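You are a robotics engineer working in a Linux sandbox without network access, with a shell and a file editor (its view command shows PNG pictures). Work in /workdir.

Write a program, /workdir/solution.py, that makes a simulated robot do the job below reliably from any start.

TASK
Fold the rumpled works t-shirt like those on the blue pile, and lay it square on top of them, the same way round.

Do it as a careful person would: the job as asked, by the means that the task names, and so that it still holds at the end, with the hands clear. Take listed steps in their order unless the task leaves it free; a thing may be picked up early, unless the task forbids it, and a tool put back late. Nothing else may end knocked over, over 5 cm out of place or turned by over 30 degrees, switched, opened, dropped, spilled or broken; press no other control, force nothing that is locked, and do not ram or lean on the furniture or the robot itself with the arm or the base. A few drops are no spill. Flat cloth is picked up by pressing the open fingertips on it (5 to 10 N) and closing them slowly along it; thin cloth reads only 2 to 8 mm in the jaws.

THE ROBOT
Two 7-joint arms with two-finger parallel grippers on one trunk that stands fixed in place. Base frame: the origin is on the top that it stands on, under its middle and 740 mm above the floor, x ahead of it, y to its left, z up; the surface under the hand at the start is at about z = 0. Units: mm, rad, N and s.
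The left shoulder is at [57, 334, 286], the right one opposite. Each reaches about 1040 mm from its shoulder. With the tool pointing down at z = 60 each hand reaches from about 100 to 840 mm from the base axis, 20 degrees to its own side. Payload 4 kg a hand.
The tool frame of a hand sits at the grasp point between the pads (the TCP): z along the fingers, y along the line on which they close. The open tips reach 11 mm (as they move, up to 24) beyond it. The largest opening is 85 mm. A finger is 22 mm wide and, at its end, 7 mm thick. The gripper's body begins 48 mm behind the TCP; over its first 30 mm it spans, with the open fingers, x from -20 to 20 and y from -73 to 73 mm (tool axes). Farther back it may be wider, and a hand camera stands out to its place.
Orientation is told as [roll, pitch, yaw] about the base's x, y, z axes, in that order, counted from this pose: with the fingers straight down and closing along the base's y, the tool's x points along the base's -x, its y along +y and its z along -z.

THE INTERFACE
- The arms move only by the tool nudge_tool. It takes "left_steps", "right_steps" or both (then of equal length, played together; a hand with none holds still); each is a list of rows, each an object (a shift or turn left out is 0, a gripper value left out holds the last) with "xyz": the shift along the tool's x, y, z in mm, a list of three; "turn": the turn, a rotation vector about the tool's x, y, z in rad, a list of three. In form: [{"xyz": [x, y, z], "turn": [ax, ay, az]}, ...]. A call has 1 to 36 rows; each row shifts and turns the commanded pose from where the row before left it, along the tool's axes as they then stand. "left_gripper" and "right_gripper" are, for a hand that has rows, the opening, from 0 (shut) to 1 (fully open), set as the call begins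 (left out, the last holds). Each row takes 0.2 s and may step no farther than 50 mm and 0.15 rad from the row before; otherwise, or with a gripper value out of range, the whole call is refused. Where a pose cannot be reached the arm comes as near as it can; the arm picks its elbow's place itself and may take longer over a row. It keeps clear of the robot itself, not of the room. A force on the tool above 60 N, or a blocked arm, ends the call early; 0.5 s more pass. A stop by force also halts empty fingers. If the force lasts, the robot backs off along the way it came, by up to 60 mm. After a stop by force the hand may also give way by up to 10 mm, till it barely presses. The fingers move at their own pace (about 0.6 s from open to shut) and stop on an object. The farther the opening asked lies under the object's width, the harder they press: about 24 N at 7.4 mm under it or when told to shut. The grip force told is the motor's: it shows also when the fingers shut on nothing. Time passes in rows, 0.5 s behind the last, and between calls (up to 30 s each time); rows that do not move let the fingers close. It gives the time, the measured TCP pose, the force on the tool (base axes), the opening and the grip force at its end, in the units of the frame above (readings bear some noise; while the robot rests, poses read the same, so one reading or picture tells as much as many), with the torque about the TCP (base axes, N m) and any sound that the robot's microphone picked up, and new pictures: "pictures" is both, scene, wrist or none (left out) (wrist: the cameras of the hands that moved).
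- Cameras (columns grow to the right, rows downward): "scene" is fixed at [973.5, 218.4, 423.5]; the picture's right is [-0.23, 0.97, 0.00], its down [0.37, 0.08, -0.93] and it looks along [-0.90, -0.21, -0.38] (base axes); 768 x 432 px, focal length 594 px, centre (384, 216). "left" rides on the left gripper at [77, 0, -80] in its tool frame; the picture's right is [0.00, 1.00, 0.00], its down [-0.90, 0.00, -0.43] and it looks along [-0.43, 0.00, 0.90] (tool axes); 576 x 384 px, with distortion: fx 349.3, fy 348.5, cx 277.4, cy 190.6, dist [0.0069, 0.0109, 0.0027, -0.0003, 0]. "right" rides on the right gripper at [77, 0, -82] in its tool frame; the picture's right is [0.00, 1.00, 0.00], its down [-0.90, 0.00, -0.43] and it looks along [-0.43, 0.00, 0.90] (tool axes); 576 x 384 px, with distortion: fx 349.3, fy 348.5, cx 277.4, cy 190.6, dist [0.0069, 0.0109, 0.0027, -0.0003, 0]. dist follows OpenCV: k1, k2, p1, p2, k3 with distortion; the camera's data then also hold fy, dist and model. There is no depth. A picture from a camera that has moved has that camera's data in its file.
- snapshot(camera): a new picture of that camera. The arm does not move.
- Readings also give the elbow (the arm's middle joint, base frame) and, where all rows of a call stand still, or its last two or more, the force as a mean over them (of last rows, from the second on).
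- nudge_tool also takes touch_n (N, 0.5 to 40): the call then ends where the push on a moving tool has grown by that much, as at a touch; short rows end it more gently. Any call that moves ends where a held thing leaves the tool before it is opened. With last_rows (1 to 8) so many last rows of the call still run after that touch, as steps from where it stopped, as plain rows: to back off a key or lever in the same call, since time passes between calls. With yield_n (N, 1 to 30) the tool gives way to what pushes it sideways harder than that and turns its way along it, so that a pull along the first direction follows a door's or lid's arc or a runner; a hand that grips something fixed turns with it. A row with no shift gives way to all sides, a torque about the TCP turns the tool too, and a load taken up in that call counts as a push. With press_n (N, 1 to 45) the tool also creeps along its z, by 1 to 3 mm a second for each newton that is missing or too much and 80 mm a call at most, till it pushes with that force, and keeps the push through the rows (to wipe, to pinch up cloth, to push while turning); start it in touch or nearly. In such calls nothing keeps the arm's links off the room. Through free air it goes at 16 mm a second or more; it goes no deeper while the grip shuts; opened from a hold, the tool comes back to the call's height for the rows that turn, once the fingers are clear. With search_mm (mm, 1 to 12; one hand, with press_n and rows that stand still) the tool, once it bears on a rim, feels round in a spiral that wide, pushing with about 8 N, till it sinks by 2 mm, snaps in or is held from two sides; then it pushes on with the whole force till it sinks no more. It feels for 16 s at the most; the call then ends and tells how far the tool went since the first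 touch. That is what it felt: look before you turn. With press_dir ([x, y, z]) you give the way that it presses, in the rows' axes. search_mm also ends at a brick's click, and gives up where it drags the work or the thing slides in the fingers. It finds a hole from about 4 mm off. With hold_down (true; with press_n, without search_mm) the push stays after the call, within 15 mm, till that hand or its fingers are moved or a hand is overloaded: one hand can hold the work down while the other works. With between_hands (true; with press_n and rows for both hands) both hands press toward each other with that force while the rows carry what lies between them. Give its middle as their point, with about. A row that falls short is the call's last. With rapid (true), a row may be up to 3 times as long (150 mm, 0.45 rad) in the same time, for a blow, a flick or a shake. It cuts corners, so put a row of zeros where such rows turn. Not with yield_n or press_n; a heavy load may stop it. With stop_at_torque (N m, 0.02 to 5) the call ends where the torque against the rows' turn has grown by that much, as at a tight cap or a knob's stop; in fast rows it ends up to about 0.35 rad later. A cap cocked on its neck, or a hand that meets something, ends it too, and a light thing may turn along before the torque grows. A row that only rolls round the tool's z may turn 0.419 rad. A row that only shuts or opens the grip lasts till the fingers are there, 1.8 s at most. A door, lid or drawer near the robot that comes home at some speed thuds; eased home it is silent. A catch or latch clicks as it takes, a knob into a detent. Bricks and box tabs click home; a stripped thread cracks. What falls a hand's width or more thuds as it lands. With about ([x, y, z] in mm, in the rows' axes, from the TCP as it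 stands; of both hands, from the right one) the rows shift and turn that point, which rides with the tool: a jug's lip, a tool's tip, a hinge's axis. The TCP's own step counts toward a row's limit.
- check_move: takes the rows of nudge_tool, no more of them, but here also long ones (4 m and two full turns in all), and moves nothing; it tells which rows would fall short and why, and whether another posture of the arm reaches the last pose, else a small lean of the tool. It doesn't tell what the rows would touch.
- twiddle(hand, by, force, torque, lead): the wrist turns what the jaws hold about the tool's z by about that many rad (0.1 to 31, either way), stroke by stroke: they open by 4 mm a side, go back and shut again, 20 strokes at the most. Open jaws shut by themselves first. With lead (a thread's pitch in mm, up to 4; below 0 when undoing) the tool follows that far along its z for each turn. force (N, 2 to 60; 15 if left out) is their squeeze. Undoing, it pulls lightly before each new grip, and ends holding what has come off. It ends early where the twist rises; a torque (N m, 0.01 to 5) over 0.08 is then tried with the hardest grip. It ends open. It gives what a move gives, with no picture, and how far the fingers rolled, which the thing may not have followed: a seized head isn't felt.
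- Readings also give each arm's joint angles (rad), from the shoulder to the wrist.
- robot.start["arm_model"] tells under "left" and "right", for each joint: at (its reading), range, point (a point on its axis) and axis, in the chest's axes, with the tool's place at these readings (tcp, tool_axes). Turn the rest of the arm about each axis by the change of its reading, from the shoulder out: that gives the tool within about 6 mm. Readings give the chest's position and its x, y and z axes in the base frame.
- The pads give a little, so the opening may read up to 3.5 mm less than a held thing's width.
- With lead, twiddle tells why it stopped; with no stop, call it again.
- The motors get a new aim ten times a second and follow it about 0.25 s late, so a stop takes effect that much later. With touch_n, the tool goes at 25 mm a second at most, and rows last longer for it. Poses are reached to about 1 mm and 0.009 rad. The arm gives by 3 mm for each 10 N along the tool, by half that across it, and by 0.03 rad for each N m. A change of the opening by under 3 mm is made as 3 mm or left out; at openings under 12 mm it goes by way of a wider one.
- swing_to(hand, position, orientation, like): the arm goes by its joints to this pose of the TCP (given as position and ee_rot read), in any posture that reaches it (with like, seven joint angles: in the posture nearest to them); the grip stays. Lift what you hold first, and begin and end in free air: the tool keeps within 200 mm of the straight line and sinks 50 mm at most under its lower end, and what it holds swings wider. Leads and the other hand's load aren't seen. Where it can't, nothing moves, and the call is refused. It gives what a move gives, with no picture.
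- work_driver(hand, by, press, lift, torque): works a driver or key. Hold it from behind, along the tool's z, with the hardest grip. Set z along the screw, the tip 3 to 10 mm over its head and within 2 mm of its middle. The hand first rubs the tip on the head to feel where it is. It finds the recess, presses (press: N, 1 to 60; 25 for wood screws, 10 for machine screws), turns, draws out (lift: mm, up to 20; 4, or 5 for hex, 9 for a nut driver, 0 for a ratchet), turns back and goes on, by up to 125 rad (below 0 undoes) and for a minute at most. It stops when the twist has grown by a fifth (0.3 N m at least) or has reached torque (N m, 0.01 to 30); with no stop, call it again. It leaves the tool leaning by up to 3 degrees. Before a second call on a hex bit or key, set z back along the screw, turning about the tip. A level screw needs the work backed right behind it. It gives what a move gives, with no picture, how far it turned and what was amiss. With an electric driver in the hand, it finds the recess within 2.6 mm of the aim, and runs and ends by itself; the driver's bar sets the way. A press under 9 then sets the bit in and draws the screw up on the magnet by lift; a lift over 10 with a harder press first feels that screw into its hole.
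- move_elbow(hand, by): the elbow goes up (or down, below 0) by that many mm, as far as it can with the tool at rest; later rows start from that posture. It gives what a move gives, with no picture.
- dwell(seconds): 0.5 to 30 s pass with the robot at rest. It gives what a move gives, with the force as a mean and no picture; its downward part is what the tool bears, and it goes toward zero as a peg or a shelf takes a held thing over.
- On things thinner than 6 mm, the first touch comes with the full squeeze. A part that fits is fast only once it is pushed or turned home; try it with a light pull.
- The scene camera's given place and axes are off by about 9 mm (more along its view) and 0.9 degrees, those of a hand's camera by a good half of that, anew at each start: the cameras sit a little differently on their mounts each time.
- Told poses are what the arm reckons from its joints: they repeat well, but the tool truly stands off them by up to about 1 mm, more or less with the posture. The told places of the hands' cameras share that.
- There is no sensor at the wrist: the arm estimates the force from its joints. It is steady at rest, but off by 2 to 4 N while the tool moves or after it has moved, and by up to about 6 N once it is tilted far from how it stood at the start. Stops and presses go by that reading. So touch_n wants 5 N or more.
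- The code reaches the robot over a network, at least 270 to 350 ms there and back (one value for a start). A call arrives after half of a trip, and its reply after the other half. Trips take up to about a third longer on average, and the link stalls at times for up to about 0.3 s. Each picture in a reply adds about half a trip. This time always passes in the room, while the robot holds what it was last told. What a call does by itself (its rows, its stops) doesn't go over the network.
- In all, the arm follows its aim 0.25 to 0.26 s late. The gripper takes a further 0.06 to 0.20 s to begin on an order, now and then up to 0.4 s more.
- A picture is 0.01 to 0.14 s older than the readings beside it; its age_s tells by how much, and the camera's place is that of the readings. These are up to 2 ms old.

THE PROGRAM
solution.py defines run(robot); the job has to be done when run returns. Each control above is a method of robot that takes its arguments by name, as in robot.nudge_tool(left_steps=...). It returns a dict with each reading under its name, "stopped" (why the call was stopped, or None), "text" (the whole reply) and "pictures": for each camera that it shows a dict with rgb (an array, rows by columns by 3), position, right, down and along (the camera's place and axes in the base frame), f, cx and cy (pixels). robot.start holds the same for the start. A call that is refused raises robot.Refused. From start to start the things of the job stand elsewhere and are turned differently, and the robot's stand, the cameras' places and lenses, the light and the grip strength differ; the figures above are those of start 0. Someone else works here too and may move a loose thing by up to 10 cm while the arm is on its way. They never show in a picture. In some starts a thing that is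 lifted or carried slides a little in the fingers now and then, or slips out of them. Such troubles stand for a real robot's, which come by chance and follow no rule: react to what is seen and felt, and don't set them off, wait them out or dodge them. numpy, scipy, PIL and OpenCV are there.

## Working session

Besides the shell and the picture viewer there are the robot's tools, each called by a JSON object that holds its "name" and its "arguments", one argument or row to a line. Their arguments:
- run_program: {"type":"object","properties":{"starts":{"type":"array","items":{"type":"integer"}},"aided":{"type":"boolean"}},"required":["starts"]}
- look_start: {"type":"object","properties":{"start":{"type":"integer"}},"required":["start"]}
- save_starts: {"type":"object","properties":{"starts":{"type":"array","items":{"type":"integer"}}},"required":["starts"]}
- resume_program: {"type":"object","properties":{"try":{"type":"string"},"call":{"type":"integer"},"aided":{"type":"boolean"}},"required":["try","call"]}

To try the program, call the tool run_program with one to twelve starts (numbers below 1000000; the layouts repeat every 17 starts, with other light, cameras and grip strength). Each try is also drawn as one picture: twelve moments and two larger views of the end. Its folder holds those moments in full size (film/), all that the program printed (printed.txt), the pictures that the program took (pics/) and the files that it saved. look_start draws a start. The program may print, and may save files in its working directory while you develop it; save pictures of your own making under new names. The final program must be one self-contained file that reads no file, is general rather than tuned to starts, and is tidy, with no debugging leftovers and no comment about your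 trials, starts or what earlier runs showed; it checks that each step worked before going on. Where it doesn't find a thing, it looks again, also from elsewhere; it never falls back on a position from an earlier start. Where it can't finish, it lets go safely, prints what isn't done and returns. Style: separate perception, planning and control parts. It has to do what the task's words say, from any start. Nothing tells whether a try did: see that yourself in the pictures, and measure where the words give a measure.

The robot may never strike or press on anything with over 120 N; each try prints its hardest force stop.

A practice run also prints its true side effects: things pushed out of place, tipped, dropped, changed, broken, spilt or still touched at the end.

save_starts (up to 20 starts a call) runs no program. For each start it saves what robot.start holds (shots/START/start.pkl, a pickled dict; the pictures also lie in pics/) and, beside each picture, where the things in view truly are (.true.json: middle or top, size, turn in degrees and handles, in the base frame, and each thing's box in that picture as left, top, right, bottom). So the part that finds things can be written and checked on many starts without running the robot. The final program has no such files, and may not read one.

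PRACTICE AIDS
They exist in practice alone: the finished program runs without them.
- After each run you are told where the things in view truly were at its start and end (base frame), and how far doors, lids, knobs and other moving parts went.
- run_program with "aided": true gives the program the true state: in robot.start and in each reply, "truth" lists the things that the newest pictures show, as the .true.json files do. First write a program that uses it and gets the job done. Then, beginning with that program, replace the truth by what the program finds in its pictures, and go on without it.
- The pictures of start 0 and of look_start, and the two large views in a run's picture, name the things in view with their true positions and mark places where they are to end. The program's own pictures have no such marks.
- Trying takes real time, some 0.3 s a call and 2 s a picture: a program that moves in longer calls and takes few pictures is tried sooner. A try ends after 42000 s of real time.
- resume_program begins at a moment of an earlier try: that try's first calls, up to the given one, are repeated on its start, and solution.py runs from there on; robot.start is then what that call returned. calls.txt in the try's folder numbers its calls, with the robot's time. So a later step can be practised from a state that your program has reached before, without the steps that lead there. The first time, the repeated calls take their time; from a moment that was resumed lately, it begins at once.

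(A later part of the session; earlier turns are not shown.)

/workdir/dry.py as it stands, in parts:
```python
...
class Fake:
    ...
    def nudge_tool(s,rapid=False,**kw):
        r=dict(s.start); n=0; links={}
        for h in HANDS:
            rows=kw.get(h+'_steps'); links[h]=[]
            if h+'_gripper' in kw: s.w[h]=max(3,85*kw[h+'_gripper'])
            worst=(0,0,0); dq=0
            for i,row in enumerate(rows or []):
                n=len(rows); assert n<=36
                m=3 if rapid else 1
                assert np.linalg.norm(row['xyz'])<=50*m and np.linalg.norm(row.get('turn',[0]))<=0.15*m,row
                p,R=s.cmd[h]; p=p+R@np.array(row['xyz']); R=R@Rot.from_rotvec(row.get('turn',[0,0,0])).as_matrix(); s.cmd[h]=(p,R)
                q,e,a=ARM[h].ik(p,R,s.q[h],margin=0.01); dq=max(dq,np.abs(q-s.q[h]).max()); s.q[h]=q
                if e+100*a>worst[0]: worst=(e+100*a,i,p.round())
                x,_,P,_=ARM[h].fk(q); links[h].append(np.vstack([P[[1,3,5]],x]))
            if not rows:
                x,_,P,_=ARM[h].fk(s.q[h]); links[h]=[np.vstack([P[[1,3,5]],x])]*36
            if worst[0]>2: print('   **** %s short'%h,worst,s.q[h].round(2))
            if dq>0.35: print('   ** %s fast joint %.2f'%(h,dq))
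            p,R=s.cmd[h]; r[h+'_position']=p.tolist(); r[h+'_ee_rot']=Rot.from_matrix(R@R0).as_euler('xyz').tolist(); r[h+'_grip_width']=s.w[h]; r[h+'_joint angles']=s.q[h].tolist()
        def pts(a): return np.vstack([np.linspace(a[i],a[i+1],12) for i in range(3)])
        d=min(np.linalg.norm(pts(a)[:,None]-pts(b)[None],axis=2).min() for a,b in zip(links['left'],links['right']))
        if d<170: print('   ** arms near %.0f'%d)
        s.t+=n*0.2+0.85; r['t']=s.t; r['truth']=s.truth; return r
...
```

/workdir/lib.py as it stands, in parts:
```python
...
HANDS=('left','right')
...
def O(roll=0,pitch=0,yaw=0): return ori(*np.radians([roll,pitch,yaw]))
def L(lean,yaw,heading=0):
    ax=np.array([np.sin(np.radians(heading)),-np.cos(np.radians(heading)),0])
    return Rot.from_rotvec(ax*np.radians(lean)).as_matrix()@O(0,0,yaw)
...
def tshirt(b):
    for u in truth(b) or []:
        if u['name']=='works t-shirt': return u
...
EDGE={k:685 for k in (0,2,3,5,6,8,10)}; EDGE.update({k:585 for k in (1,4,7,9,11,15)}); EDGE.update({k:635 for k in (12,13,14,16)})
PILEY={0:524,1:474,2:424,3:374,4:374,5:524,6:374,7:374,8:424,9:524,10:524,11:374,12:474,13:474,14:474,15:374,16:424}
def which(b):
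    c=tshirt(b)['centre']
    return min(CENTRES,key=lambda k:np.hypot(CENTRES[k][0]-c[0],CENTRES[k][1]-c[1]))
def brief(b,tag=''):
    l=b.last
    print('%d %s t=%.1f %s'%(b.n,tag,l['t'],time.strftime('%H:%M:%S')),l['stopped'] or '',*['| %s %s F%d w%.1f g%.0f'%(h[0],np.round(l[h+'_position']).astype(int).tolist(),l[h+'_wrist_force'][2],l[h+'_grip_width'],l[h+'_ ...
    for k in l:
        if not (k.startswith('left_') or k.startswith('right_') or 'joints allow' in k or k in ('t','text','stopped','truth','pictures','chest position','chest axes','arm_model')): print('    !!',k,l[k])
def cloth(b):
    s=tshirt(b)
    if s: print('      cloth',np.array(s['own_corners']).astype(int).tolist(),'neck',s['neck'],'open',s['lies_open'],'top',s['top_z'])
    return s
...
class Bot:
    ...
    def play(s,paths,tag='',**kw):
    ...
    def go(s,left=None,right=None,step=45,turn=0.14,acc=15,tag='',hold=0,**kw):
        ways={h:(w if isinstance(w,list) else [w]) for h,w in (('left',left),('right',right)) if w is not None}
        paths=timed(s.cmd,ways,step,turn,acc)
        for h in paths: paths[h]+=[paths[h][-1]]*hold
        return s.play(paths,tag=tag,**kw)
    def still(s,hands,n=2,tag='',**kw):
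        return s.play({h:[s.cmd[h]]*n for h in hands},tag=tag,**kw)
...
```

View /workdir/tmp/m1.png

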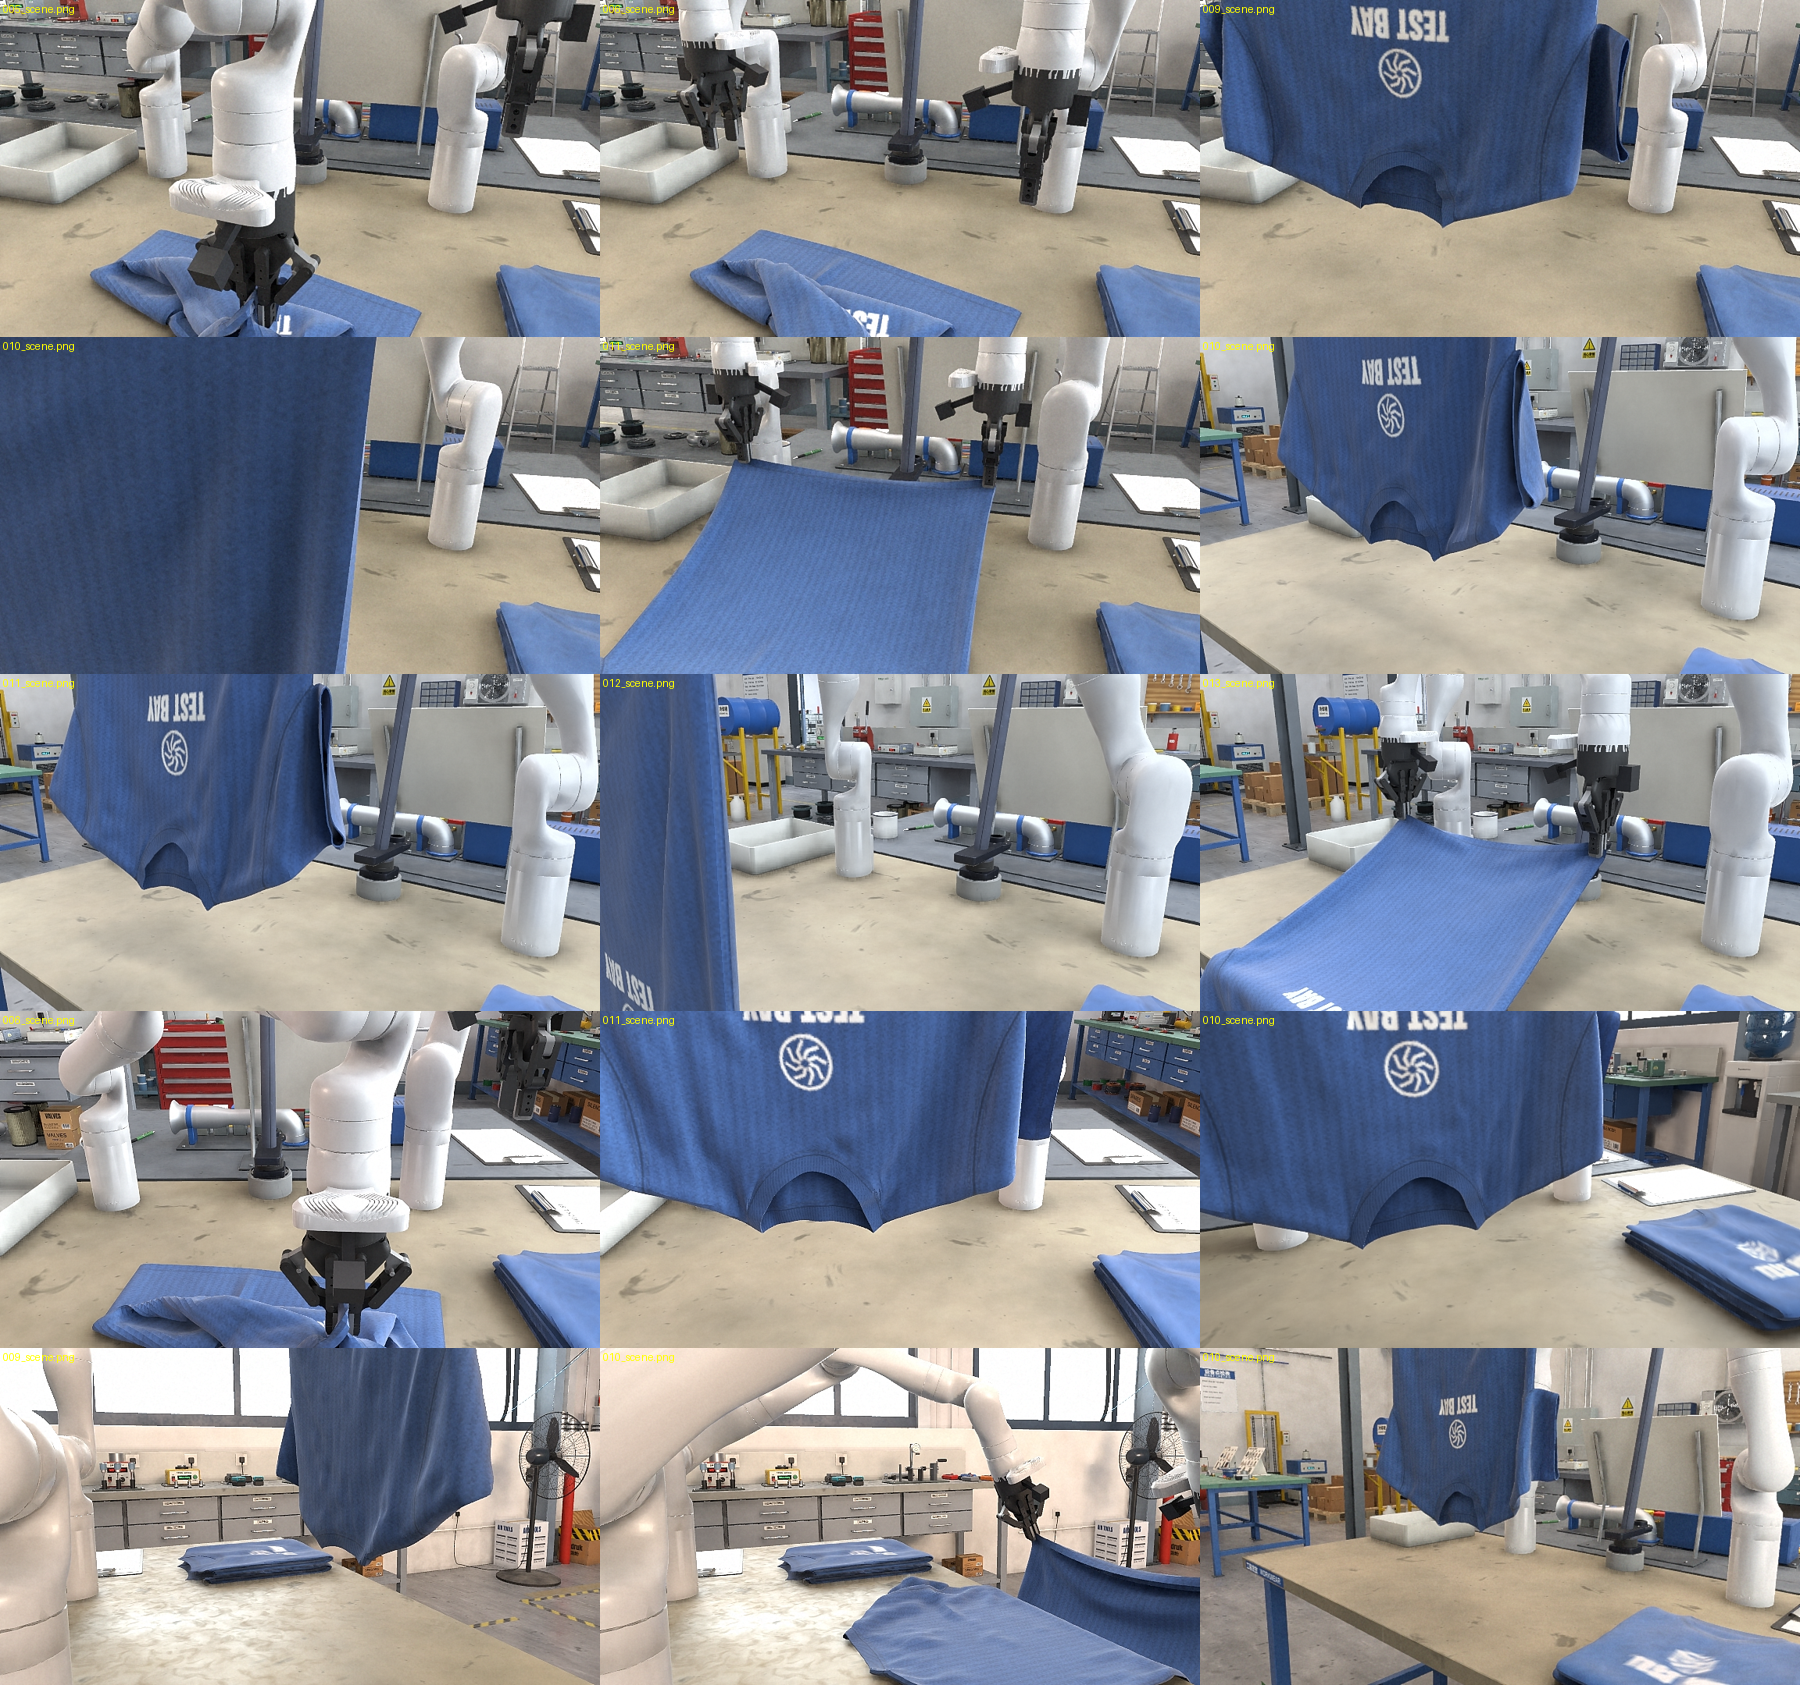

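View /workdir/tmp/m.png

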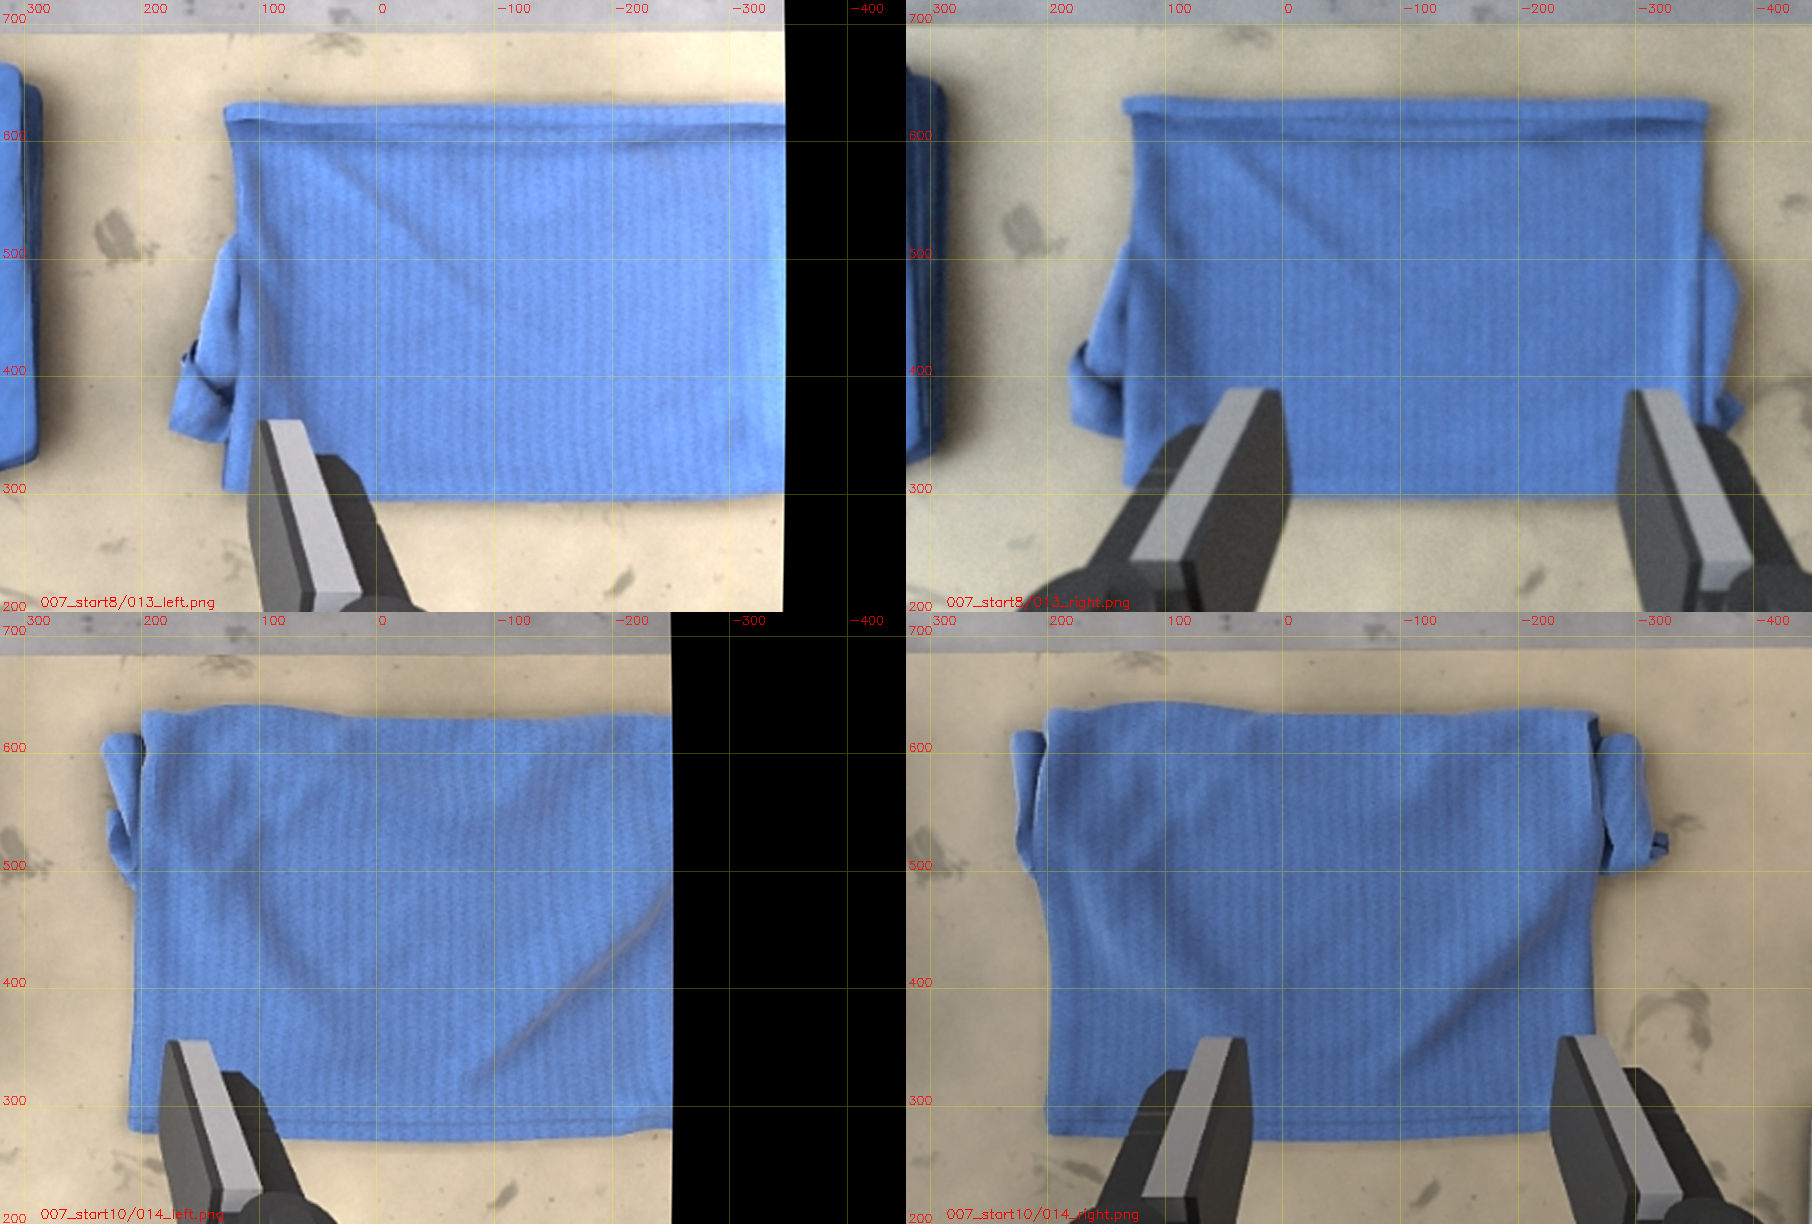

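```bash
cd /workdir; cat >> lib.py <<'EOF'
SH={'left':np.array([60,330,286.]),'right':np.array([60,-330,286.])}
def wrist_ok(h,p,zt,far=712,near=285,j6=1.88):
    w=p-309*zt-SH[h]; d=np.linalg.norm(w)
    if not near<=d<=far: return False
    r=p[:2]-SH[h][:2]; e=np.r_[r/np.linalg.norm(r),0]
    a=np.arctan2(w[2],w@e); fore=a-np.arccos(np.clip((d*d+314.4**2-420.8**2)/(2*d*314.4),-1,1))
    f=e*np.cos(fore)+Z*np.sin(fore)
    return np.arccos(np.clip(f@zt,-1,1))<=j6
def free(h,p,yaw,pref=0):
    p=np.array(p,float); r=p-SH[h]; hd=np.degrees(np.arctan2(r[1],r[0]))
    for lean in sorted(range(-40,91,1),key=lambda v:abs(v-pref)):
        R=L(lean,yaw,hd)
        if wrist_ok(h,p,R[:,2]): return p,R
    print('no lean for',h,p); return p,L(80,yaw,hd)
def ext(w): return float(np.interp(w,[0,16,30,43,50,60,70,85],[24,23.8,23,21.5,20.3,18.3,15.8,11]))
def table_pose(h,g,yaw,zc):
    """tool over g closing along heading yaw+90, tilted about the closing line only if it must"""
    for lean in sorted(range(-40,41,2),key=abs):
        R=L(lean,yaw,yaw); th=np.radians(lean); d=np.array([np.cos(np.radians(yaw)),np.sin(np.radians(yaw)),0])
        p=np.r_[g[:2],0]-d*(24*np.sin(th)-6*np.sign(th))+Z*(zc-24*(1-np.cos(th))+11*abs(np.sin(th)))
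        if wrist_ok(h,p,R[:,2],near=268): return p,R
    print('no table pose',h,g); return np.r_[g[:2],zc],O(0,0,yaw)
def project(p,Xs):
    d=np.asarray(Xs,float)-p['position']; z=d@p['along']; z=np.where(z>1,z,np.nan); x=d@p['right']/z; y=d@p['down']/z
    if 'dist' in p:
        k1,k2,p1,p2,k3=p['dist']; r=x*x+y*y; g=1+r*(k1+r*(k2+r*k3))
        x,y=x*g+2*p1*x*y+p2*(r+2*x*x), y*g+p1*(r+2*y*y)+2*p2*x*y
    return np.stack([p['cx']+p['f']*x,p['cy']+p.get('fy',p['f'])*y],-1)
GX=np.arange(50,800,2.); GY=np.arange(-650,750,2.)
def bluemask(p,z,off=(0,0)):
    A,B=np.meshgrid(GX+off[0],GY+off[1],indexing='ij'); uv=np.nan_to_num(project(p,np.stack([A,B,np.full_like(A,z)],-1)),nan=-99).astype(np.float32)
    im=cv2.remap(p['rgb'],uv[...,0],uv[...,1],cv2.INTER_LINEAR).astype(np.float32)
    m=((im[...,2]-im[...,0])/(im[...,2]+im[...,0]+20)>0.12).astype(np.uint8)
    return cv2.morphologyEx(m,cv2.MORPH_OPEN,np.ones((3,3),np.uint8))
def blob(m,seed):
    n,lab,st,ce=cv2.connectedComponentsWithStats(m)
    best=min((i for i in range(1,n) if st[i,4]>5000),key=lambda i:np.hypot(GX[0]+2*ce[i,1]-seed[0],GY[0]+2*ce[i,0]-seed[1]))
    cs,_=cv2.findContours((lab==best).astype(np.uint8),cv2.RETR_EXTERNAL,cv2.CHAIN_APPROX_NONE)
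    c=max(cs,key=len)[:,0]; return np.c_[GX[c[:,1]],GY[c[:,0]]]
def edge(c,axis,at,sign,w=10):
    s=c[np.abs(c[:,1-axis]-at)<=w]
    return sign*np.max(sign*s[:,axis])
EOF
cat > solution.py <<'EOF'
import sys; sys.path.insert(0,'/workdir')
from lib import *
FAST=dict(step=49,turn=0.149,acc=49)
SG={'left':1,'right':-1}
def frame(b):
    c=np.array(tshirt(b)['own_corners'],float); c[:,2]=0
    u=c[0]-c[1]; u/=np.linalg.norm(u); v=np.array([u[1],-u[0],0]); a=np.degrees(np.arctan2(v[1],v[0]))
    return c,u,v,a
def route(pts,yaw,n=4):
    """pts: hand -> list of points; straight legs, lean chosen along the way"""
    out={}
    for h,P in pts.items():
        P=np.array(P,float); Q=[P[0]]+[P[i]+(P[i+1]-P[i])*k/n for i in range(len(P)-1) for k in range(1,n+1)]
        out[h]=[free(h,q,yaw[h]) for q in Q]
    return out
def pinch(b,G,yaw,op,plies,tag):
    """G: hand -> xy"""
    th=(plies-2)*0.9
    P={h:table_pose(h,G[h],yaw[h],ext(op[h])+0.7+th) for h in G}
    b.go(**{h:[(P[h][0]+Z*260,P[h][1]) if b.cmd[h][0][2]>300 else (P[h][0]+Z*110,P[h][1]),(P[h][0]+Z*110,P[h][1])] for h in G},**FAST,**{h+'_gripper':op[h]/85 for h in G},pictures='wrist',tag=tag+' over')
    b.go(**{h:P[h] for h in G},acc=16,tag=tag+' down')
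    b.play({h:[(P[h][0]+Z*(22.3-ext(op[h]))*i/3,P[h][1]) for i in range(4)] for h in G},**{h+'_gripper':0 for h in G},tag=tag+' grip')
    return {h:b.cmd[h][0].copy() for h in G}
def letgo(b,away,op=0.35):
    P=dict(b.cmd)
    b.play({h:[P[h]]*2+[(P[h][0]+np.array(away)*f+Z*z,P[h][1]) for f,z in ((0.5,4),(1,15),(1.2,50),(1.2,95))] for h in HANDS},left_gripper=op,right_gripper=op,tag='release')
def run(robot):
    b=Bot(robot); k=which(b); E=EDGE[k]; brief(b,'start %d'%k)
    var={0:(75,0,'fold'),2:(130,0,'fold'),3:(190,0,'fold'),5:(75,1,'collar'),6:(130,0,'collar'),8:(190,0,'collar'),10:(130,1,'fold'),14:(75,0,'collar'),16:(190,1,'fold'),9:(100,0,'fold'),11:(130,1,'collar'),15:(160,0,'fold')}[k]
    nearoff,quick,carry=var; print(var)
    PX,PY=E-208.5,PILEY[k]; yc=-95; x0=min(E-372,260)
    c,u,v,a=frame(b); nk=np.array(tshirt(b)['neck']); nk[2]=0
    LOOK=([x0+20,-60,580],L(25,-180)); PARK=([380,400,420],L(10,180))
    b.go(left=([420,330,330],O(0,0,90)),right=([420,-150,330],O(0,0,-90)),**FAST,pictures='wrist',tag='survey')
    b.go(left=[([400,330,400],O(0,0,180)),([280,400,580],L(25,180))],right=[([400,-100,400],O(0,0,-180)),LOOK],**FAST,hold=1,pictures='wrist',tag='survey')
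    con=blob(bluemask(b.last['pictures']['right'],2),(c[0]+c[1])[:2]/2+[80,0]); errs=[]
    for q,d in ((c[0],u-v),(c[1],-u-v)):
        s=con[np.linalg.norm(con-q[:2],axis=1)<30]
        if len(s): errs.append(s[np.argmax(s@d[:2])]-q[:2])
    off=np.mean(errs,axis=0) if errs else np.zeros(2); print('offset',errs)
    def look(z,seed):
        b.go(left=[(b.cmd['left'][0]+[0,60,100],None),PARK],right=[(b.cmd['right'][0]+[0,-30,100],None),LOOK],**FAST,hold=1,left_gripper=1,right_gripper=1,pictures='both',tag='look'); cloth(b)
        return blob(bluemask(b.last['pictures']['right'],z,off),seed)
    # neck
    g=nk+v*12-u*18
    b.go(right=[(g+Z*300,O(0,0,a-180)),(g+Z*110,None)],left=[([400,380,400],O(0,0,135)),free('left',c[0]+Z*300+Y*80+X*60,90+a)],**FAST,right_gripper=1,left_gripper=0.6,pictures='wrist',tag='over neck')
    b.go(right=(g+Z*30,None),acc=30,tag='down')
    b.still(['right'],2,right_gripper=0,tag='grip')
    b.go(right=[(g+Z*130+v*60,None),(g+Z*165+v*180,None),(g+Z*120+v*290,None)],acc=25,tag='carry')
    p=b.cmd['right'][0]
    b.go(right=[(p+Z*10,None),(p+Z*130-u*80,O(0,0,a-150)),(c[1]+Z*250,O(0,0,a-90))],left=[(None,None),(None,None),free('left',c[0]+Z*250,90+a)],right_gripper=0.6,acc=14,pictures='both',tag='drop'); cloth(b)
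    c,u,v,a=frame(b)
    P=pinch(b,{'left':c[0]-u*20+v*14,'right':c[1]+u*20+v*14},{'left':90+a,'right':a-90},{'left':50,'right':50},2,'hem')
    yaw={'left':90,'right':-90}
    def both(pts): return {h:[[x,yc+SG[h]*226,z] for x,z in pts] for h in HANDS}
    w=both([(380,400),(380,730),(x0-10,725)])
    b.go(**route({h:[P[h]+Z*100]+w[h] for h in HANDS},yaw),tag='lift',hold=3); cloth(b)
    b.go(**route(both([(x0-10,725),(x0+90,620),(x0+372,345),(x0+350,290),(x0+200,170),(x0+78,42)]),yaw),tag='half',pictures='both'); cloth(b)
    letgo(b,[-15,0,0])
    con=look(8,(x0+180,yc))
    xf=edge(con,0,yc+150,1); xn=con[np.abs(con[:,1]-yc)<130][:,0].min(); ye=edge(con,1,xf-20,1); yr=edge(con,1,xf-20,-1); ym=(ye+yr)/2
    print('H: neck',xn,'fold',xf,'sides',ye,yr,'left profile',[(x,edge(con,1,xn+x,1,2)) for x in range(70,350,20)])
    # first side
    xs=xn+nearoff; out=edge(con,1,xs,1); opn=float(np.clip(out+12-(ye-38),50,85))
    yaw={'left':180,'right':-180}
    P=pinch(b,{'left':np.array([xs,ye-38+opn/2]),'right':np.array([xf-28,ye-13])},yaw,{'left':opn,'right':50},4,'side')
    yend=P['right'][1]-128
    def flip(h):
        p=P[h]; f=lambda s,z,l:(np.array([p[0],p[1]+(yend-p[1])*s,z]),L(l,180,90))
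        return [f(0.08,62,0),f(0.35,92,8),f(0.7,85,22),f(1,52,35)]
    if quick: b.go(left=flip('left'),right=flip('right'),step=75,turn=0.3,acc=75,rapid=True,tag='flip',pictures='both')
    else: b.go(left=flip('left'),right=flip('right'),step=35,tag='flip',pictures='both')
    letgo(b,[0,-25,0])
    con=look(15,(x0+180,yc))
    xf=edge(con,0,ym+60,1); y1=edge(con,1,xf-35,1); y2=edge(con,1,xn+70,1); yr=edge(con,1,xf-20,-1)
    print('flap: fold',xf,'left far/near',y1,y2,'right',yr,'profile',[(x,edge(con,1,xn+x,1,2)) for x in range(50,350,20)])
    P=pinch(b,{'left':np.array([xn+68,y2-16]),'right':np.array([xf-32,y1-16])},yaw,{'left':56,'right':56},8,'roll')
    yh=-110; span=P['right'][0]-P['left'][0]
    def side(pts): return {h:[[P[h][0],y,z] for y,z in pts] for h in HANDS}
    w=side([(y1-150,300),(yh+60,530)])
    b.go(**route({h:[P[h]+Z*80]+w[h] for h in HANDS},yaw),tag='lift',hold=2,pictures='both'); cloth(b)
    b.go(**route(side([(yh+60,530),(yh+190,400),(yh+300,295),(yh+270,245),(yh+130,160),(yh+25,58)]),yaw),tag='drape',pictures='both'); cloth(b)
    letgo(b,[0,-15,0])
    con=look(20,(x0+180,yh+143))
    xf=edge(con,0,yh+143,1,80); xn=con[:,0].min(); yl=edge(con,1,xf-50,1); yr=edge(con,1,xf-50,-1); yl2=edge(con,1,xn+80,1); yr2=edge(con,1,xn+80,-1)
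    print('packet: x',xn,xf,'far',yl,yr,'near',yl2,yr2)
    yaw={'left':90,'right':-90}
    if carry=='fold':
        ym=(yl+yr)/2; half=(yl-yr)/2-38
        G={h:np.array([edge(con,0,ym+SG[h]*half,1)-18,ym+SG[h]*half]) for h in HANDS}
        yaw={'left':270,'right':-270}
        b.go(left=([430,250,380],O(0,0,250)),right=([430,-150,380],O(0,0,-250)),**FAST)
        P=pinch(b,G,yaw,{'left':60,'right':60},8,'carry')
        def pile(pts): return {h:[[x,PY+SG[h]*half,z] for x,z in pts] for h in HANDS}
        w=pile([(PX-200,450)])
        b.go(**route({h:[P[h]+Z*70,P[h]+[-130,0,260],P[h]+[-200,60,420]]+w[h] for h in HANDS},yaw),tag='lift',hold=2,pictures='both'); cloth(b)
        b.go(**route(pile([(PX-200,450),(PX-120,360),(PX+60,190),(PX+160,95)]),yaw),tag='lay',pictures='both'); cloth(b)
        letgo(b,[15,0,0])
    else:
        ym=(yl2+yr2)/2; half=(yl2-yr2)/2-30
        G={h:np.array([edge(con,0,ym+SG[h]*half,-1,4)+26,ym+SG[h]*half]) for h in HANDS}
        yaw={'left':270,'right':-270}
        b.go(left=([380,250,380],O(0,0,250)),right=([380,-150,380],O(0,0,-250)),**FAST)
        P=pinch(b,G,yaw,{'left':72,'right':72},6,'carry')
        def pile(pts): return {h:[[x,PY+SG[h]*half,z] for x,z in pts] for h in HANDS}
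        w=pile([(PX+190,430)])
        b.go(**route({h:[P[h]+Z*70,P[h]+[130,0,260],P[h]+[200,60,410]]+w[h] for h in HANDS},yaw),tag='lift',hold=2,pictures='both'); cloth(b)
        b.go(**route(pile([(PX+190,430),(PX+120,345),(PX-40,190),(PX-115,90)]),yaw),tag='lay',pictures='both'); cloth(b)
        letgo(b,[-20,0,0])
    b.go(left=[(b.cmd['left'][0]+[0,0,120],None),([400,PY+80,400],O(0,0,200)),([PX-170,PY,580],L(25,180))],right=[(b.cmd['right'][0]+[0,-80,120],None),([400,0,400],O(0,0,-220)),([400,-100,420],O(0,0,-180))],**FAST,hold=1,left_gripper=1,right_gripper=1,pictures='both',tag='end'); cloth(b)
    print(tshirt(b))
EOF
cat > dry2.py <<'EOF'
import sys, lib, numpy as np
def rect(x0,x1,y0,y1):
    return np.vstack([np.linspace(a,b,200) for a,b in (((x0,y0),(x1,y0)),((x1,y0),(x1,y1)),((x1,y1),(x0,y1)),((x0,y1),(x0,y0)))])
state={}
def blob(m,seed):
    state['n']=state.get('n',0)+1; n=state['n']; x0=seed[0]-180
    return [rect(0,10,0,10),rect(x0,x0+362,-345,155),rect(x0,x0+362,-320,75),rect(x0,x0+362,-110,176)][(n-1)%4]
lib.blob=blob; lib.bluemask=lambda *a:None
import dry, solution
for k in sys.argv[1:]: print('=====',k); solution.run(dry.Fake(int(k)))
EOF
python3 dry2.py 0 5 9 11 | grep -v cloth | cut -c1-150 | grep -A1 -E '\*|===|no '
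```

```text
===== 0
0 start 0 t=0.0 06:17:50  | l [467, 278, 294] F0 w85.1 g0 | r [445, -117, 288] F0 w85.1 g0
--
   ** right fast joint 0.37
12 half t=36.4 06:17:50  | l [338, 131, 42] F0 w3.0 g0 | r [338, -321, 42] F0 w3.0 g0
--
   **** right short (np.float64(23.84724816764369), 9, array([599., 142., 279.])) [-2.43 -1.21 -3.03  0.33 -0.08  1.58 -0.67]
   ** right fast joint 1.85
   ** arms near 163
15 side over t=45.8 06:17:50  | l [335, 142, 133] F0 w50.0 g0 | r [599, 142, 133] F0 w50.0 g0
   ** arms near 162
16 side down t=47.6 06:17:50  | l [335, 142, 23] F0 w50.0 g0 | r [599, 142, 23] F0 w50.0 g0
   ** arms near 164
17 side grip t=49.2 06:17:50  | l [335, 142, 25] F0 w3.0 g0 | r [599, 142, 25] F0 w3.0 g0
   ** arms near 152
18 flip t=51.7 06:17:50  | l [335, 14, 52] F0 w3.0 g0 | r [599, 14, 52] F0 w3.0 g0
   ** arms near 122
19 release t=53.8 06:17:50  | l [335, -16, 147] F0 w29.7 g0 | r [599, -16, 147] F0 w29.7 g0
   ** arms near 134
20 look t=57.2 06:17:50  | l [380, 400, 420] F0 w85.0 g0 | r [280, -60, 580] F0 w85.0 g0
--
   ** arms near 140
21 roll over t=60.7 06:17:50  | l [328, 59, 135] F0 w56.0 g0 | r [590, 59, 135] F0 w56.0 g0
   ** arms near 147
22 roll down t=62.5 06:17:50  | l [328, 59, 25] F0 w56.0 g0 | r [590, 59, 25] F0 w56.0 g0
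   ** arms near 164
23 roll grip t=64.2 06:17:50  | l [328, 59, 28] F0 w3.0 g0 | r [590, 59, 28] F0 w3.0 g0
   ** arms near 95
24 lift t=68.4 06:17:50  | l [328, -50, 530] F0 w3.0 g0 | r [590, -50, 530] F0 w3.0 g0
   ** arms near 135
25 drape t=72.9 06:17:51  | l [328, -85, 58] F0 w3.0 g0 | r [590, -85, 58] F0 w3.0 g0
   ** arms near 125
26 release t=74.9 06:17:51  | l [328, -103, 153] F0 w29.7 g0 | r [590, -103, 153] F0 w29.7 g0
   ** left fast joint 0.44
   ** arms near 130
27 look t=78.6 06:17:51  | l [380, 400, 420] F0 w85.0 g0 | r [280, -60, 580] F0 w85.0 g0
--
   **** left short (np.float64(6.216056944191031), 2, array([654., 629., 309.])) [-1.09 -0.11 -0.04  1.16 -0.39  1.84  0.9 ]
35 end t=103.2 06:17:51  | l [306, 524, 580] F0 w85.0 g0 | r [400, -100, 420] F0 w85.0 g0
--
===== 5
0 start 5 t=0.0 06:17:51  | l [495, 330, 299] F0 w85.3 g0 | r [451, -89, 300] F0 w85.3 g0
--
   **** right short (np.float64(2.164282206658394), 8, array([565., 189., 120.])) [ 0.79  1.36 -0.17  0.04  0.17  1.73 -0.78]
6 carry t=16.1 06:17:51  | l [450, 406, 300] F0 w51.0 g0 | r [565, 189, 120] F0 w3.0 g0
   **** right short (np.float64(3.052309753517136), 0, array([565., 187., 133.])) [ 0.2   0.24 -0.29  1.79  0.08  1.12  1.08]
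7 drop t=19.8 06:17:51  | l [390, 326, 250] F0 w51.0 g0 | r [401, -171, 250] F0 w51.0 g0
--
   **** right short (np.float64(23.76815873994078), 9, array([599., 142., 279.])) [-2.43 -1.21 -3.03  0.33 -0.08  1.58 -0.67]
   ** right fast joint 1.59
   ** arms near 162
15 side over t=45.5 06:17:51  | l [335, 142, 133] F0 w50.0 g0 | r [599, 142, 133] F0 w50.0 g0
   ** arms near 162
16 side down t=47.4 06:17:51  | l [335, 142, 23] F0 w50.0 g0 | r [599, 142, 23] F0 w50.0 g0
   ** arms near 167
17 side grip t=49.0 06:17:51  | l [335, 142, 25] F0 w3.0 g0 | r [599, 142, 25] F0 w3.0 g0
   ** left fast joint 0.36
   ** right fast joint 0.59
   ** arms near 149
18 flip t=50.5 06:17:51  | l [335, 14, 52] F0 w3.0 g0 | r [599, 14, 52] F0 w3.0 g0
   ** arms near 124
19 release t=52.5 06:17:51  | l [335, -16, 147] F0 w29.7 g0 | r [599, -16, 147] F0 w29.7 g0
   ** arms near 136
20 look t=56.0 06:17:51  | l [380, 400, 420] F0 w85.0 g0 | r [280, -60, 580] F0 w85.0 g0
--
   ** arms near 140
21 roll over t=59.5 06:17:51  | l [328, 59, 135] F0 w56.0 g0 | r [590, 59, 135] F0 w56.0 g0
   ** arms near 147
22 roll down t=61.3 06:17:51  | l [328, 59, 25] F0 w56.0 g0 | r [590, 59, 25] F0 w56.0 g0
   ** arms near 163
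23 roll grip t=63.0 06:17:51  | l [328, 59, 28] F0 w3.0 g0 | r [590, 59, 28] F0 w3.0 g0
   ** arms near 95
24 lift t=67.2 06:17:51  | l [328, -50, 530] F0 w3.0 g0 | r [590, -50, 530] F0 w3.0 g0
   ** arms near 135
25 drape t=71.7 06:17:52  | l [328, -85, 58] F0 w3.0 g0 | r [590, -85, 58] F0 w3.0 g0
   ** arms near 125
26 release t=73.7 06:17:52  | l [328, -103, 153] F0 w29.7 g0 | r [590, -103, 153] F0 w29.7 g0
   ** arms near 130
27 look t=77.4 06:17:52  | l [380, 400, 420] F0 w85.0 g0 | r [280, -60, 580] F0 w85.0 g0
--
===== 9
0 start 9 t=0.0 06:17:52  | l [507, 375, 306] F0 w85.2 g0 | r [374, -40, 291] F0 w85.2 g0
--
   **** left short (np.float64(78.82234122025768), 10, array([420., 330., 330.])) [ 0.76  1.1   2.39  1.92 -0.86  2.03 -3.04]
1 survey t=3.1 06:17:52  | l [420, 330, 330] F0 w85.0 g0 | r [420, -150, 330] F0 w85.0 g0
   **** left short (np.float64(288.73850248085415), 16, array([280., 400., 580.])) [-0.09  0.59  3.04  2.2  -0.09  2.03 -3.04]
2 survey t=7.3 06:17:52  | l [280, 400, 580] F0 w85.0 g0 | r [233, -60, 580] F0 w85.0 g0
--
   **** left short (np.float64(277.2468203081482), 0, array([298., 397., 554.])) [ 0.79  1.14  2.58  2.12 -0.62  2.03 -3.04]
   ** arms near 109
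3 over neck t=10.4 06:17:52  | l [323, 318, 300] F0 w51.0 g0 | r [176, 76, 110] F0 w85.0 g0
   ** arms near 109
4 down t=11.8 06:17:52  | l [323, 318, 300] F0 w51.0 g0 | r [176, 76, 30] F0 w85.0 g0
   ** arms near 123
5 grip t=13.1 06:17:52  | l [323, 318, 300] F0 w51.0 g0 | r [176, 76, 30] F0 w3.0 g0
   ** arms near 14
6 carry t=15.7 06:17:52  | l [323, 318, 300] F0 w51.0 g0 | r [461, 133, 120] F0 w3.0 g0
   **** left short (np.float64(54.669670635652814), 13, array([263., 238., 250.])) [ 1.    1.24  2.74  2.33 -0.45  2.03 -3.04]
   ** arms near 60
7 drop t=19.4 06:17:53  | l [263, 238, 250] F0 w51.0 g0 | r [362, -250, 250] F0 w51.0 g0
   **** left short (np.float64(64.74083481134551), 2, array([280., 225., 132.])) [ 0.99  1.53  2.61  2.52 -0.64  2.03 -3.04]
8 hem over t=20.8 06:17:53  | l [280, 225, 132] F0 w50.0 g0 | r [372, -228, 131] F0 w50.0 g0
   **** left short (np.float64(89.9034831494364), 4, array([280., 225.,  22.])) [ 0.91  1.68  2.19  2.52 -1.02  2.03 -3.04]
9 hem down t=22.7 06:17:53  | l [280, 225, 22] F0 w50.0 g0 | r [372, -228, 21] F0 w50.0 g0
   **** left short (np.float64(89.90348314943523), 0, array([280., 225.,  22.])) [ 0.91  1.68  2.2   2.52 -1.01  2.03 -3.04]
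10 hem grip t=24.3 06:17:53  | l [280, 225, 24] F0 w3.0 g0 | r [372, -228, 23] F0 w3.0 g0
   **** left short (np.float64(353.41608163679115), 22, array([203., 131., 725.])) [ 1.8   0.42  3.04  2.16 -0.93  2.03 -3.04]
11 lift t=30.4 06:17:53  | l [203, 131, 725] F0 w3.0 g0 | r [203, -321, 725] F0 w3.0 g0
   **** left short (np.float64(344.2470036986681), 0, array([213., 131., 714.])) [ 1.11  1.57  2.08  2.52 -1.12  2.03 -3.04]
12 half t=36.0 06:17:54  | l [291, 131, 42] F0 w3.0 g0 | r [291, -321, 42] F0 w3.0 g0
   **** left short (np.float64(106.00413737500662), 0, array([291., 131.,  42.])) [ 1.19  1.42  2.47  2.52 -0.74  2.03 -3.04]
13 release t=38.0 06:17:54  | l [273, 131, 137] F0 w29.7 g0 | r [273, -321, 137] F0 w29.7 g0
   **** left short (np.float64(257.18468333884863), 13, array([380., 400., 420.])) [-0.08  0.9   3.04  2.43 -0.1   2.03 -3.04]
14 look t=41.9 06:17:54  | l [380, 400, 420] F0 w85.0 g0 | r [233, -60, 580] F0 w85.0 g0
--
   **** left short (np.float64(243.7708867420199), 0, array([373., 374., 406.])) [ 0.08  1.41  3.04  2.52  0.28  2.03 -3.04]
   **** right short (np.float64(4.812723746258472), 9, array([547., 142., 278.])) [-2.2  -1.14 -2.31  0.65 -0.73  1.54 -0.49]
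   ** right fast joint 0.45
15 side over t=45.4 06:17:54  | l [313, 142, 133] F0 w50.0 g0 | r [547, 142, 133] F0 w50.0 g0
   **** left short (np.float64(274.7349576775024), 4, array([313., 142.,  23.])) [ 0.09  1.5   3.04  2.52  0.24  2.03 -3.04]
16 side down t=47.2 06:17:54  | l [313, 142, 23] F0 w50.0 g0 | r [547, 142, 23] F0 w50.0 g0
   **** left short (np.float64(274.73495767750615), 0, array([313., 142.,  23.])) [ 0.09  1.5   3.04  2.52  0.24  2.03 -3.04]
17 side grip t=48.9 06:17:54  | l [313, 142, 25] F0 w3.0 g0 | r [547, 142, 25] F0 w3.0 g0
   **** left short (np.float64(406.80529371002314), 7, array([313.,  14.,  52.])) [ 0.24  1.47  3.04  2.52  0.15  2.03 -3.04]
18 flip t=51.3 06:17:54  | l [313, 14, 52] F0 w3.0 g0 | r [547, 14, 52] F0 w3.0 g0
   **** left short (np.float64(417.11770051034415), 3, array([313., -11.,  67.])) [ 0.25  1.4   3.04  2.52  0.21  2.03 -3.04]
19 release t=53.4 06:17:55  | l [313, -16, 147] F0 w29.7 g0 | r [547, -16, 147] F0 w29.7 g0
   **** left short (np.float64(374.75782242506006), 0, array([313.,   9., 188.])) [-0.08  0.9   3.04  2.43 -0.1   2.03 -3.04]
20 look t=56.8 06:17:55  | l [380, 400, 420] F0 w85.0 g0 | r [233, -60, 580] F0 w85.0 g0
--
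   **** left short (np.float64(244.6697167591412), 12, array([281.,  59., 135.])) [ 0.17  1.46  3.04  2.52  0.4   2.03 -3.04]
21 roll over t=60.3 06:17:55  | l [281, 59, 135] F0 w56.0 g0 | r [543, 59, 135] F0 w56.0 g0
   **** left short (np.float64(302.4527527543021), 4, array([281.,  59.,  25.])) [ 0.17  1.55  3.04  2.52  0.36  2.03 -3.04]
22 roll down t=62.1 06:17:55  | l [281, 59, 25] F0 w56.0 g0 | r [543, 59, 25] F0 w56.0 g0
   **** left short (np.float64(302.45275275429634), 0, array([281.,  59.,  25.])) [ 0.17  1.54  3.04  2.52  0.36  2.03 -3.04]
23 roll grip t=63.8 06:17:55  | l [281, 59, 28] F0 w3.0 g0 | r [543, 59, 28] F0 w3.0 g0
   **** left short (np.float64(315.46197389026025), 9, array([281., -68., 363.])) [ 0.05  1.18  3.04  1.97  1.01  2.03 -2.55]
24 lift t=68.0 06:17:55  | l [281, -50, 530] F0 w3.0 g0 | r [543, -50, 530] F0 w3.0 g0
   **** left short (np.float64(377.7950300527292), 17, array([281., -85.,  58.])) [ 0.27  1.59  3.04  2.52  0.57  2.03 -3.04]
25 drape t=72.5 06:17:56  | l [281, -85, 58] F0 w3.0 g0 | r [543, -85, 58] F0 w3.0 g0
   **** left short (np.float64(381.16253255740867), 3, array([ 281., -100.,   73.])) [ 0.28  1.53  3.04  2.52  0.64  2.03 -3.04]
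26 release t=74.5 06:17:56  | l [281, -103, 153] F0 w29.7 g0 | r [543, -103, 153] F0 w29.7 g0
   **** left short (np.float64(324.3373166992795), 0, array([281., -79., 193.])) [-1.18  1.11  3.04  2.19  0.66  2.03 -1.67]
   ** left fast joint 0.44
27 look t=78.2 06:17:56  | l [380, 400, 420] F0 w85.0 g0 | r [233, -60, 580] F0 w85.0 g0
--
   **** left short (np.float64(256.5781236475432), 8, array([430., 250., 380.])) [-0.82  1.29  3.04  2.24  0.71  2.03 -3.04]
28  t=80.8 06:17:56  | l [430, 250, 380] F0 w85.0 g0 | r [430, -150, 380] F0 w85.0 g0
   **** left short (np.float64(294.7635558487259), 2, array([514., 176., 316.])) [ 0.32  1.38  3.04  0.04  3.04  2.03 -1.96]
   ** left fast joint 1.89
29 carry over t=83.3 06:17:56  | l [557, 138, 134] F0 w60.0 g0 | r [557, -72, 134] F0 w60.0 g0
   **** left short (np.float64(145.96172102493125), 4, array([557., 138.,  24.])) [ 0.33  1.65  3.04  0.27  3.04  2.03 -1.94]
30 carry down t=85.1 06:17:57  | l [557, 138, 24] F0 w60.0 g0 | r [557, -72, 24] F0 w60.0 g0
   **** left short (np.float64(145.96172102638008), 0, array([557., 138.,  24.])) [ 0.33  1.64  3.04  0.25  3.04  2.03 -1.94]
31 carry grip t=86.8 06:17:57  | l [557, 138, 28] F0 w3.0 g0 | r [557, -72, 28] F0 w3.0 g0
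   **** left short (np.float64(443.04986302723194), 17, array([260., 429., 449.])) [-1.25  0.81  3.04  0.04  3.04  2.03 -0.44]
   ** arms near 100
32 lift t=92.8 06:17:57  | l [177, 629, 450] F0 w3.0 g0 | r [176, 419, 450] F0 w3.0 g0
   **** left short (np.float64(347.23408264580155), 0, array([186., 629., 439.])) [-0.6   1.45  3.04  0.09  3.04  2.03 -1.02]
   ** arms near 103
33 lay t=96.5 06:17:57  | l [536, 629, 95] F0 w3.0 g0 | r [536, 419, 95] F0 w3.0 g0
   **** left short (np.float64(117.76942522007747), 0, array([536., 629.,  95.])) [-0.59  1.29  3.04  0.04  3.04  2.03 -1.05]
34 release t=98.5 06:17:57  | l [554, 629, 190] F0 w29.7 g0 | r [554, 419, 190] F0 w29.7 g0
   **** left short (np.float64(325.84693136449937), 16, array([207., 524., 580.])) [-1.23  0.47  3.04  0.04  2.47  2.03  0.59]
35 end t=103.0 06:17:58  | l [207, 524, 580] F0 w85.0 g0 | r [400, -100, 420] F0 w85.0 g0
--
===== 11
0 start 11 t=0.0 06:17:58  | l [436, 142, 306] F0 w85.2 g0 | r [471, -342, 285] F0 w85.2 g0
--
   **** right short (np.float64(177.63024595704735), 10, array([ 420., -150.,  330.])) [ 1.08  1.14  2.47  2.12 -0.87  2.03 -3.04]
1 survey t=3.1 06:17:58  | l [420, 330, 330] F0 w85.0 g0 | r [420, -150, 330] F0 w85.0 g0
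   **** right short (np.float64(320.5083357160921), 6, array([ 407., -118.,  375.])) [-2.13  0.01  2.83  1.07  0.45  1.93 -1.13]
   ** right fast joint 1.80
2 survey t=7.3 06:17:58  | l [280, 400, 580] F0 w85.0 g0 | r [233, -60, 580] F0 w85.0 g0
--
   **** right short (np.float64(56.85401118722181), 13, array([ 261., -349.,  250.])) [-3.04  0.2   3.04  2.24  0.14  1.11  1.21]
7 drop t=19.6 06:17:58  | l [312, 146, 250] F0 w51.0 g0 | r [261, -349, 250] F0 w51.0 g0
   **** right short (np.float64(30.443331655782785), 0, array([ 265., -343.,  221.])) [-2.86 -0.3   2.94  2.37  0.59  0.85  0.5 ]
8 hem over t=21.2 06:17:58  | l [324, 125, 131] F0 w50.0 g0 | r [277, -326, 133] F0 w50.0 g0
--
   **** right short (np.float64(50.35981836837704), 10, array([ 376., -321.,  389.])) [-2.21  0.49  2.98  0.98  0.7   2.03  1.  ]
   ** right fast joint 0.95
11 lift t=30.9 06:17:59  | l [203, 131, 725] F0 w3.0 g0 | r [203, -321, 725] F0 w3.0 g0
   **** right short (np.float64(61.37380675630305), 13, array([ 573., -321.,  315.])) [-3.04 -0.52  3.04  2.4   0.33  0.4   1.08]
   ** right fast joint 0.93
12 half t=36.6 06:17:59  | l [291, 131, 42] F0 w3.0 g0 | r [291, -321, 42] F0 w3.0 g0
   **** right short (np.float64(40.13131443662766), 1, array([ 291., -321.,   42.])) [-3.04 -0.19  3.04  2.34  0.14  0.77  1.28]
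13 release t=38.6 06:17:59  | l [273, 131, 137] F0 w29.7 g0 | r [273, -321, 137] F0 w29.7 g0
   **** right short (np.float64(57.58624333615096), 1, array([ 273., -345.,  218.])) [-3.04  0.09  2.05  1.09  0.35  1.91 -1.05]
   ** right fast joint 0.36
14 look t=42.5 06:17:59  | l [380, 400, 420] F0 w85.0 g0 | r [233, -60, 580] F0 w85.0 g0
--
   **** right short (np.float64(4.609087969854745), 9, array([547., 142., 278.])) [-2.64 -1.17  2.21  0.69  0.83  1.52 -1.04]
   ** right fast joint 0.41
   ** arms near 143
15 side over t=46.0 06:17:59  | l [343, 142, 133] F0 w50.0 g0 | r [547, 142, 133] F0 w50.0 g0
--
   ** left fast joint 0.37
   ** right fast joint 1.19
18 flip t=50.9 06:17:59  | l [343, 14, 52] F0 w3.0 g0 | r [547, 14, 52] F0 w3.0 g0
   ** arms near 145
19 release t=53.0 06:17:59  | l [343, -16, 147] F0 w29.7 g0 | r [547, -16, 147] F0 w29.7 g0
   ** arms near 144
20 look t=56.4 06:17:59  | l [380, 400, 420] F0 w85.0 g0 | r [233, -60, 580] F0 w85.0 g0
--
   ** arms near 151
24 lift t=67.6 06:17:59  | l [281, -50, 530] F0 w3.0 g0 | r [543, -50, 530] F0 w3.0 g0
   ** arms near 167
25 drape t=72.1 06:17:59  | l [281, -85, 58] F0 w3.0 g0 | r [543, -85, 58] F0 w3.0 g0
```

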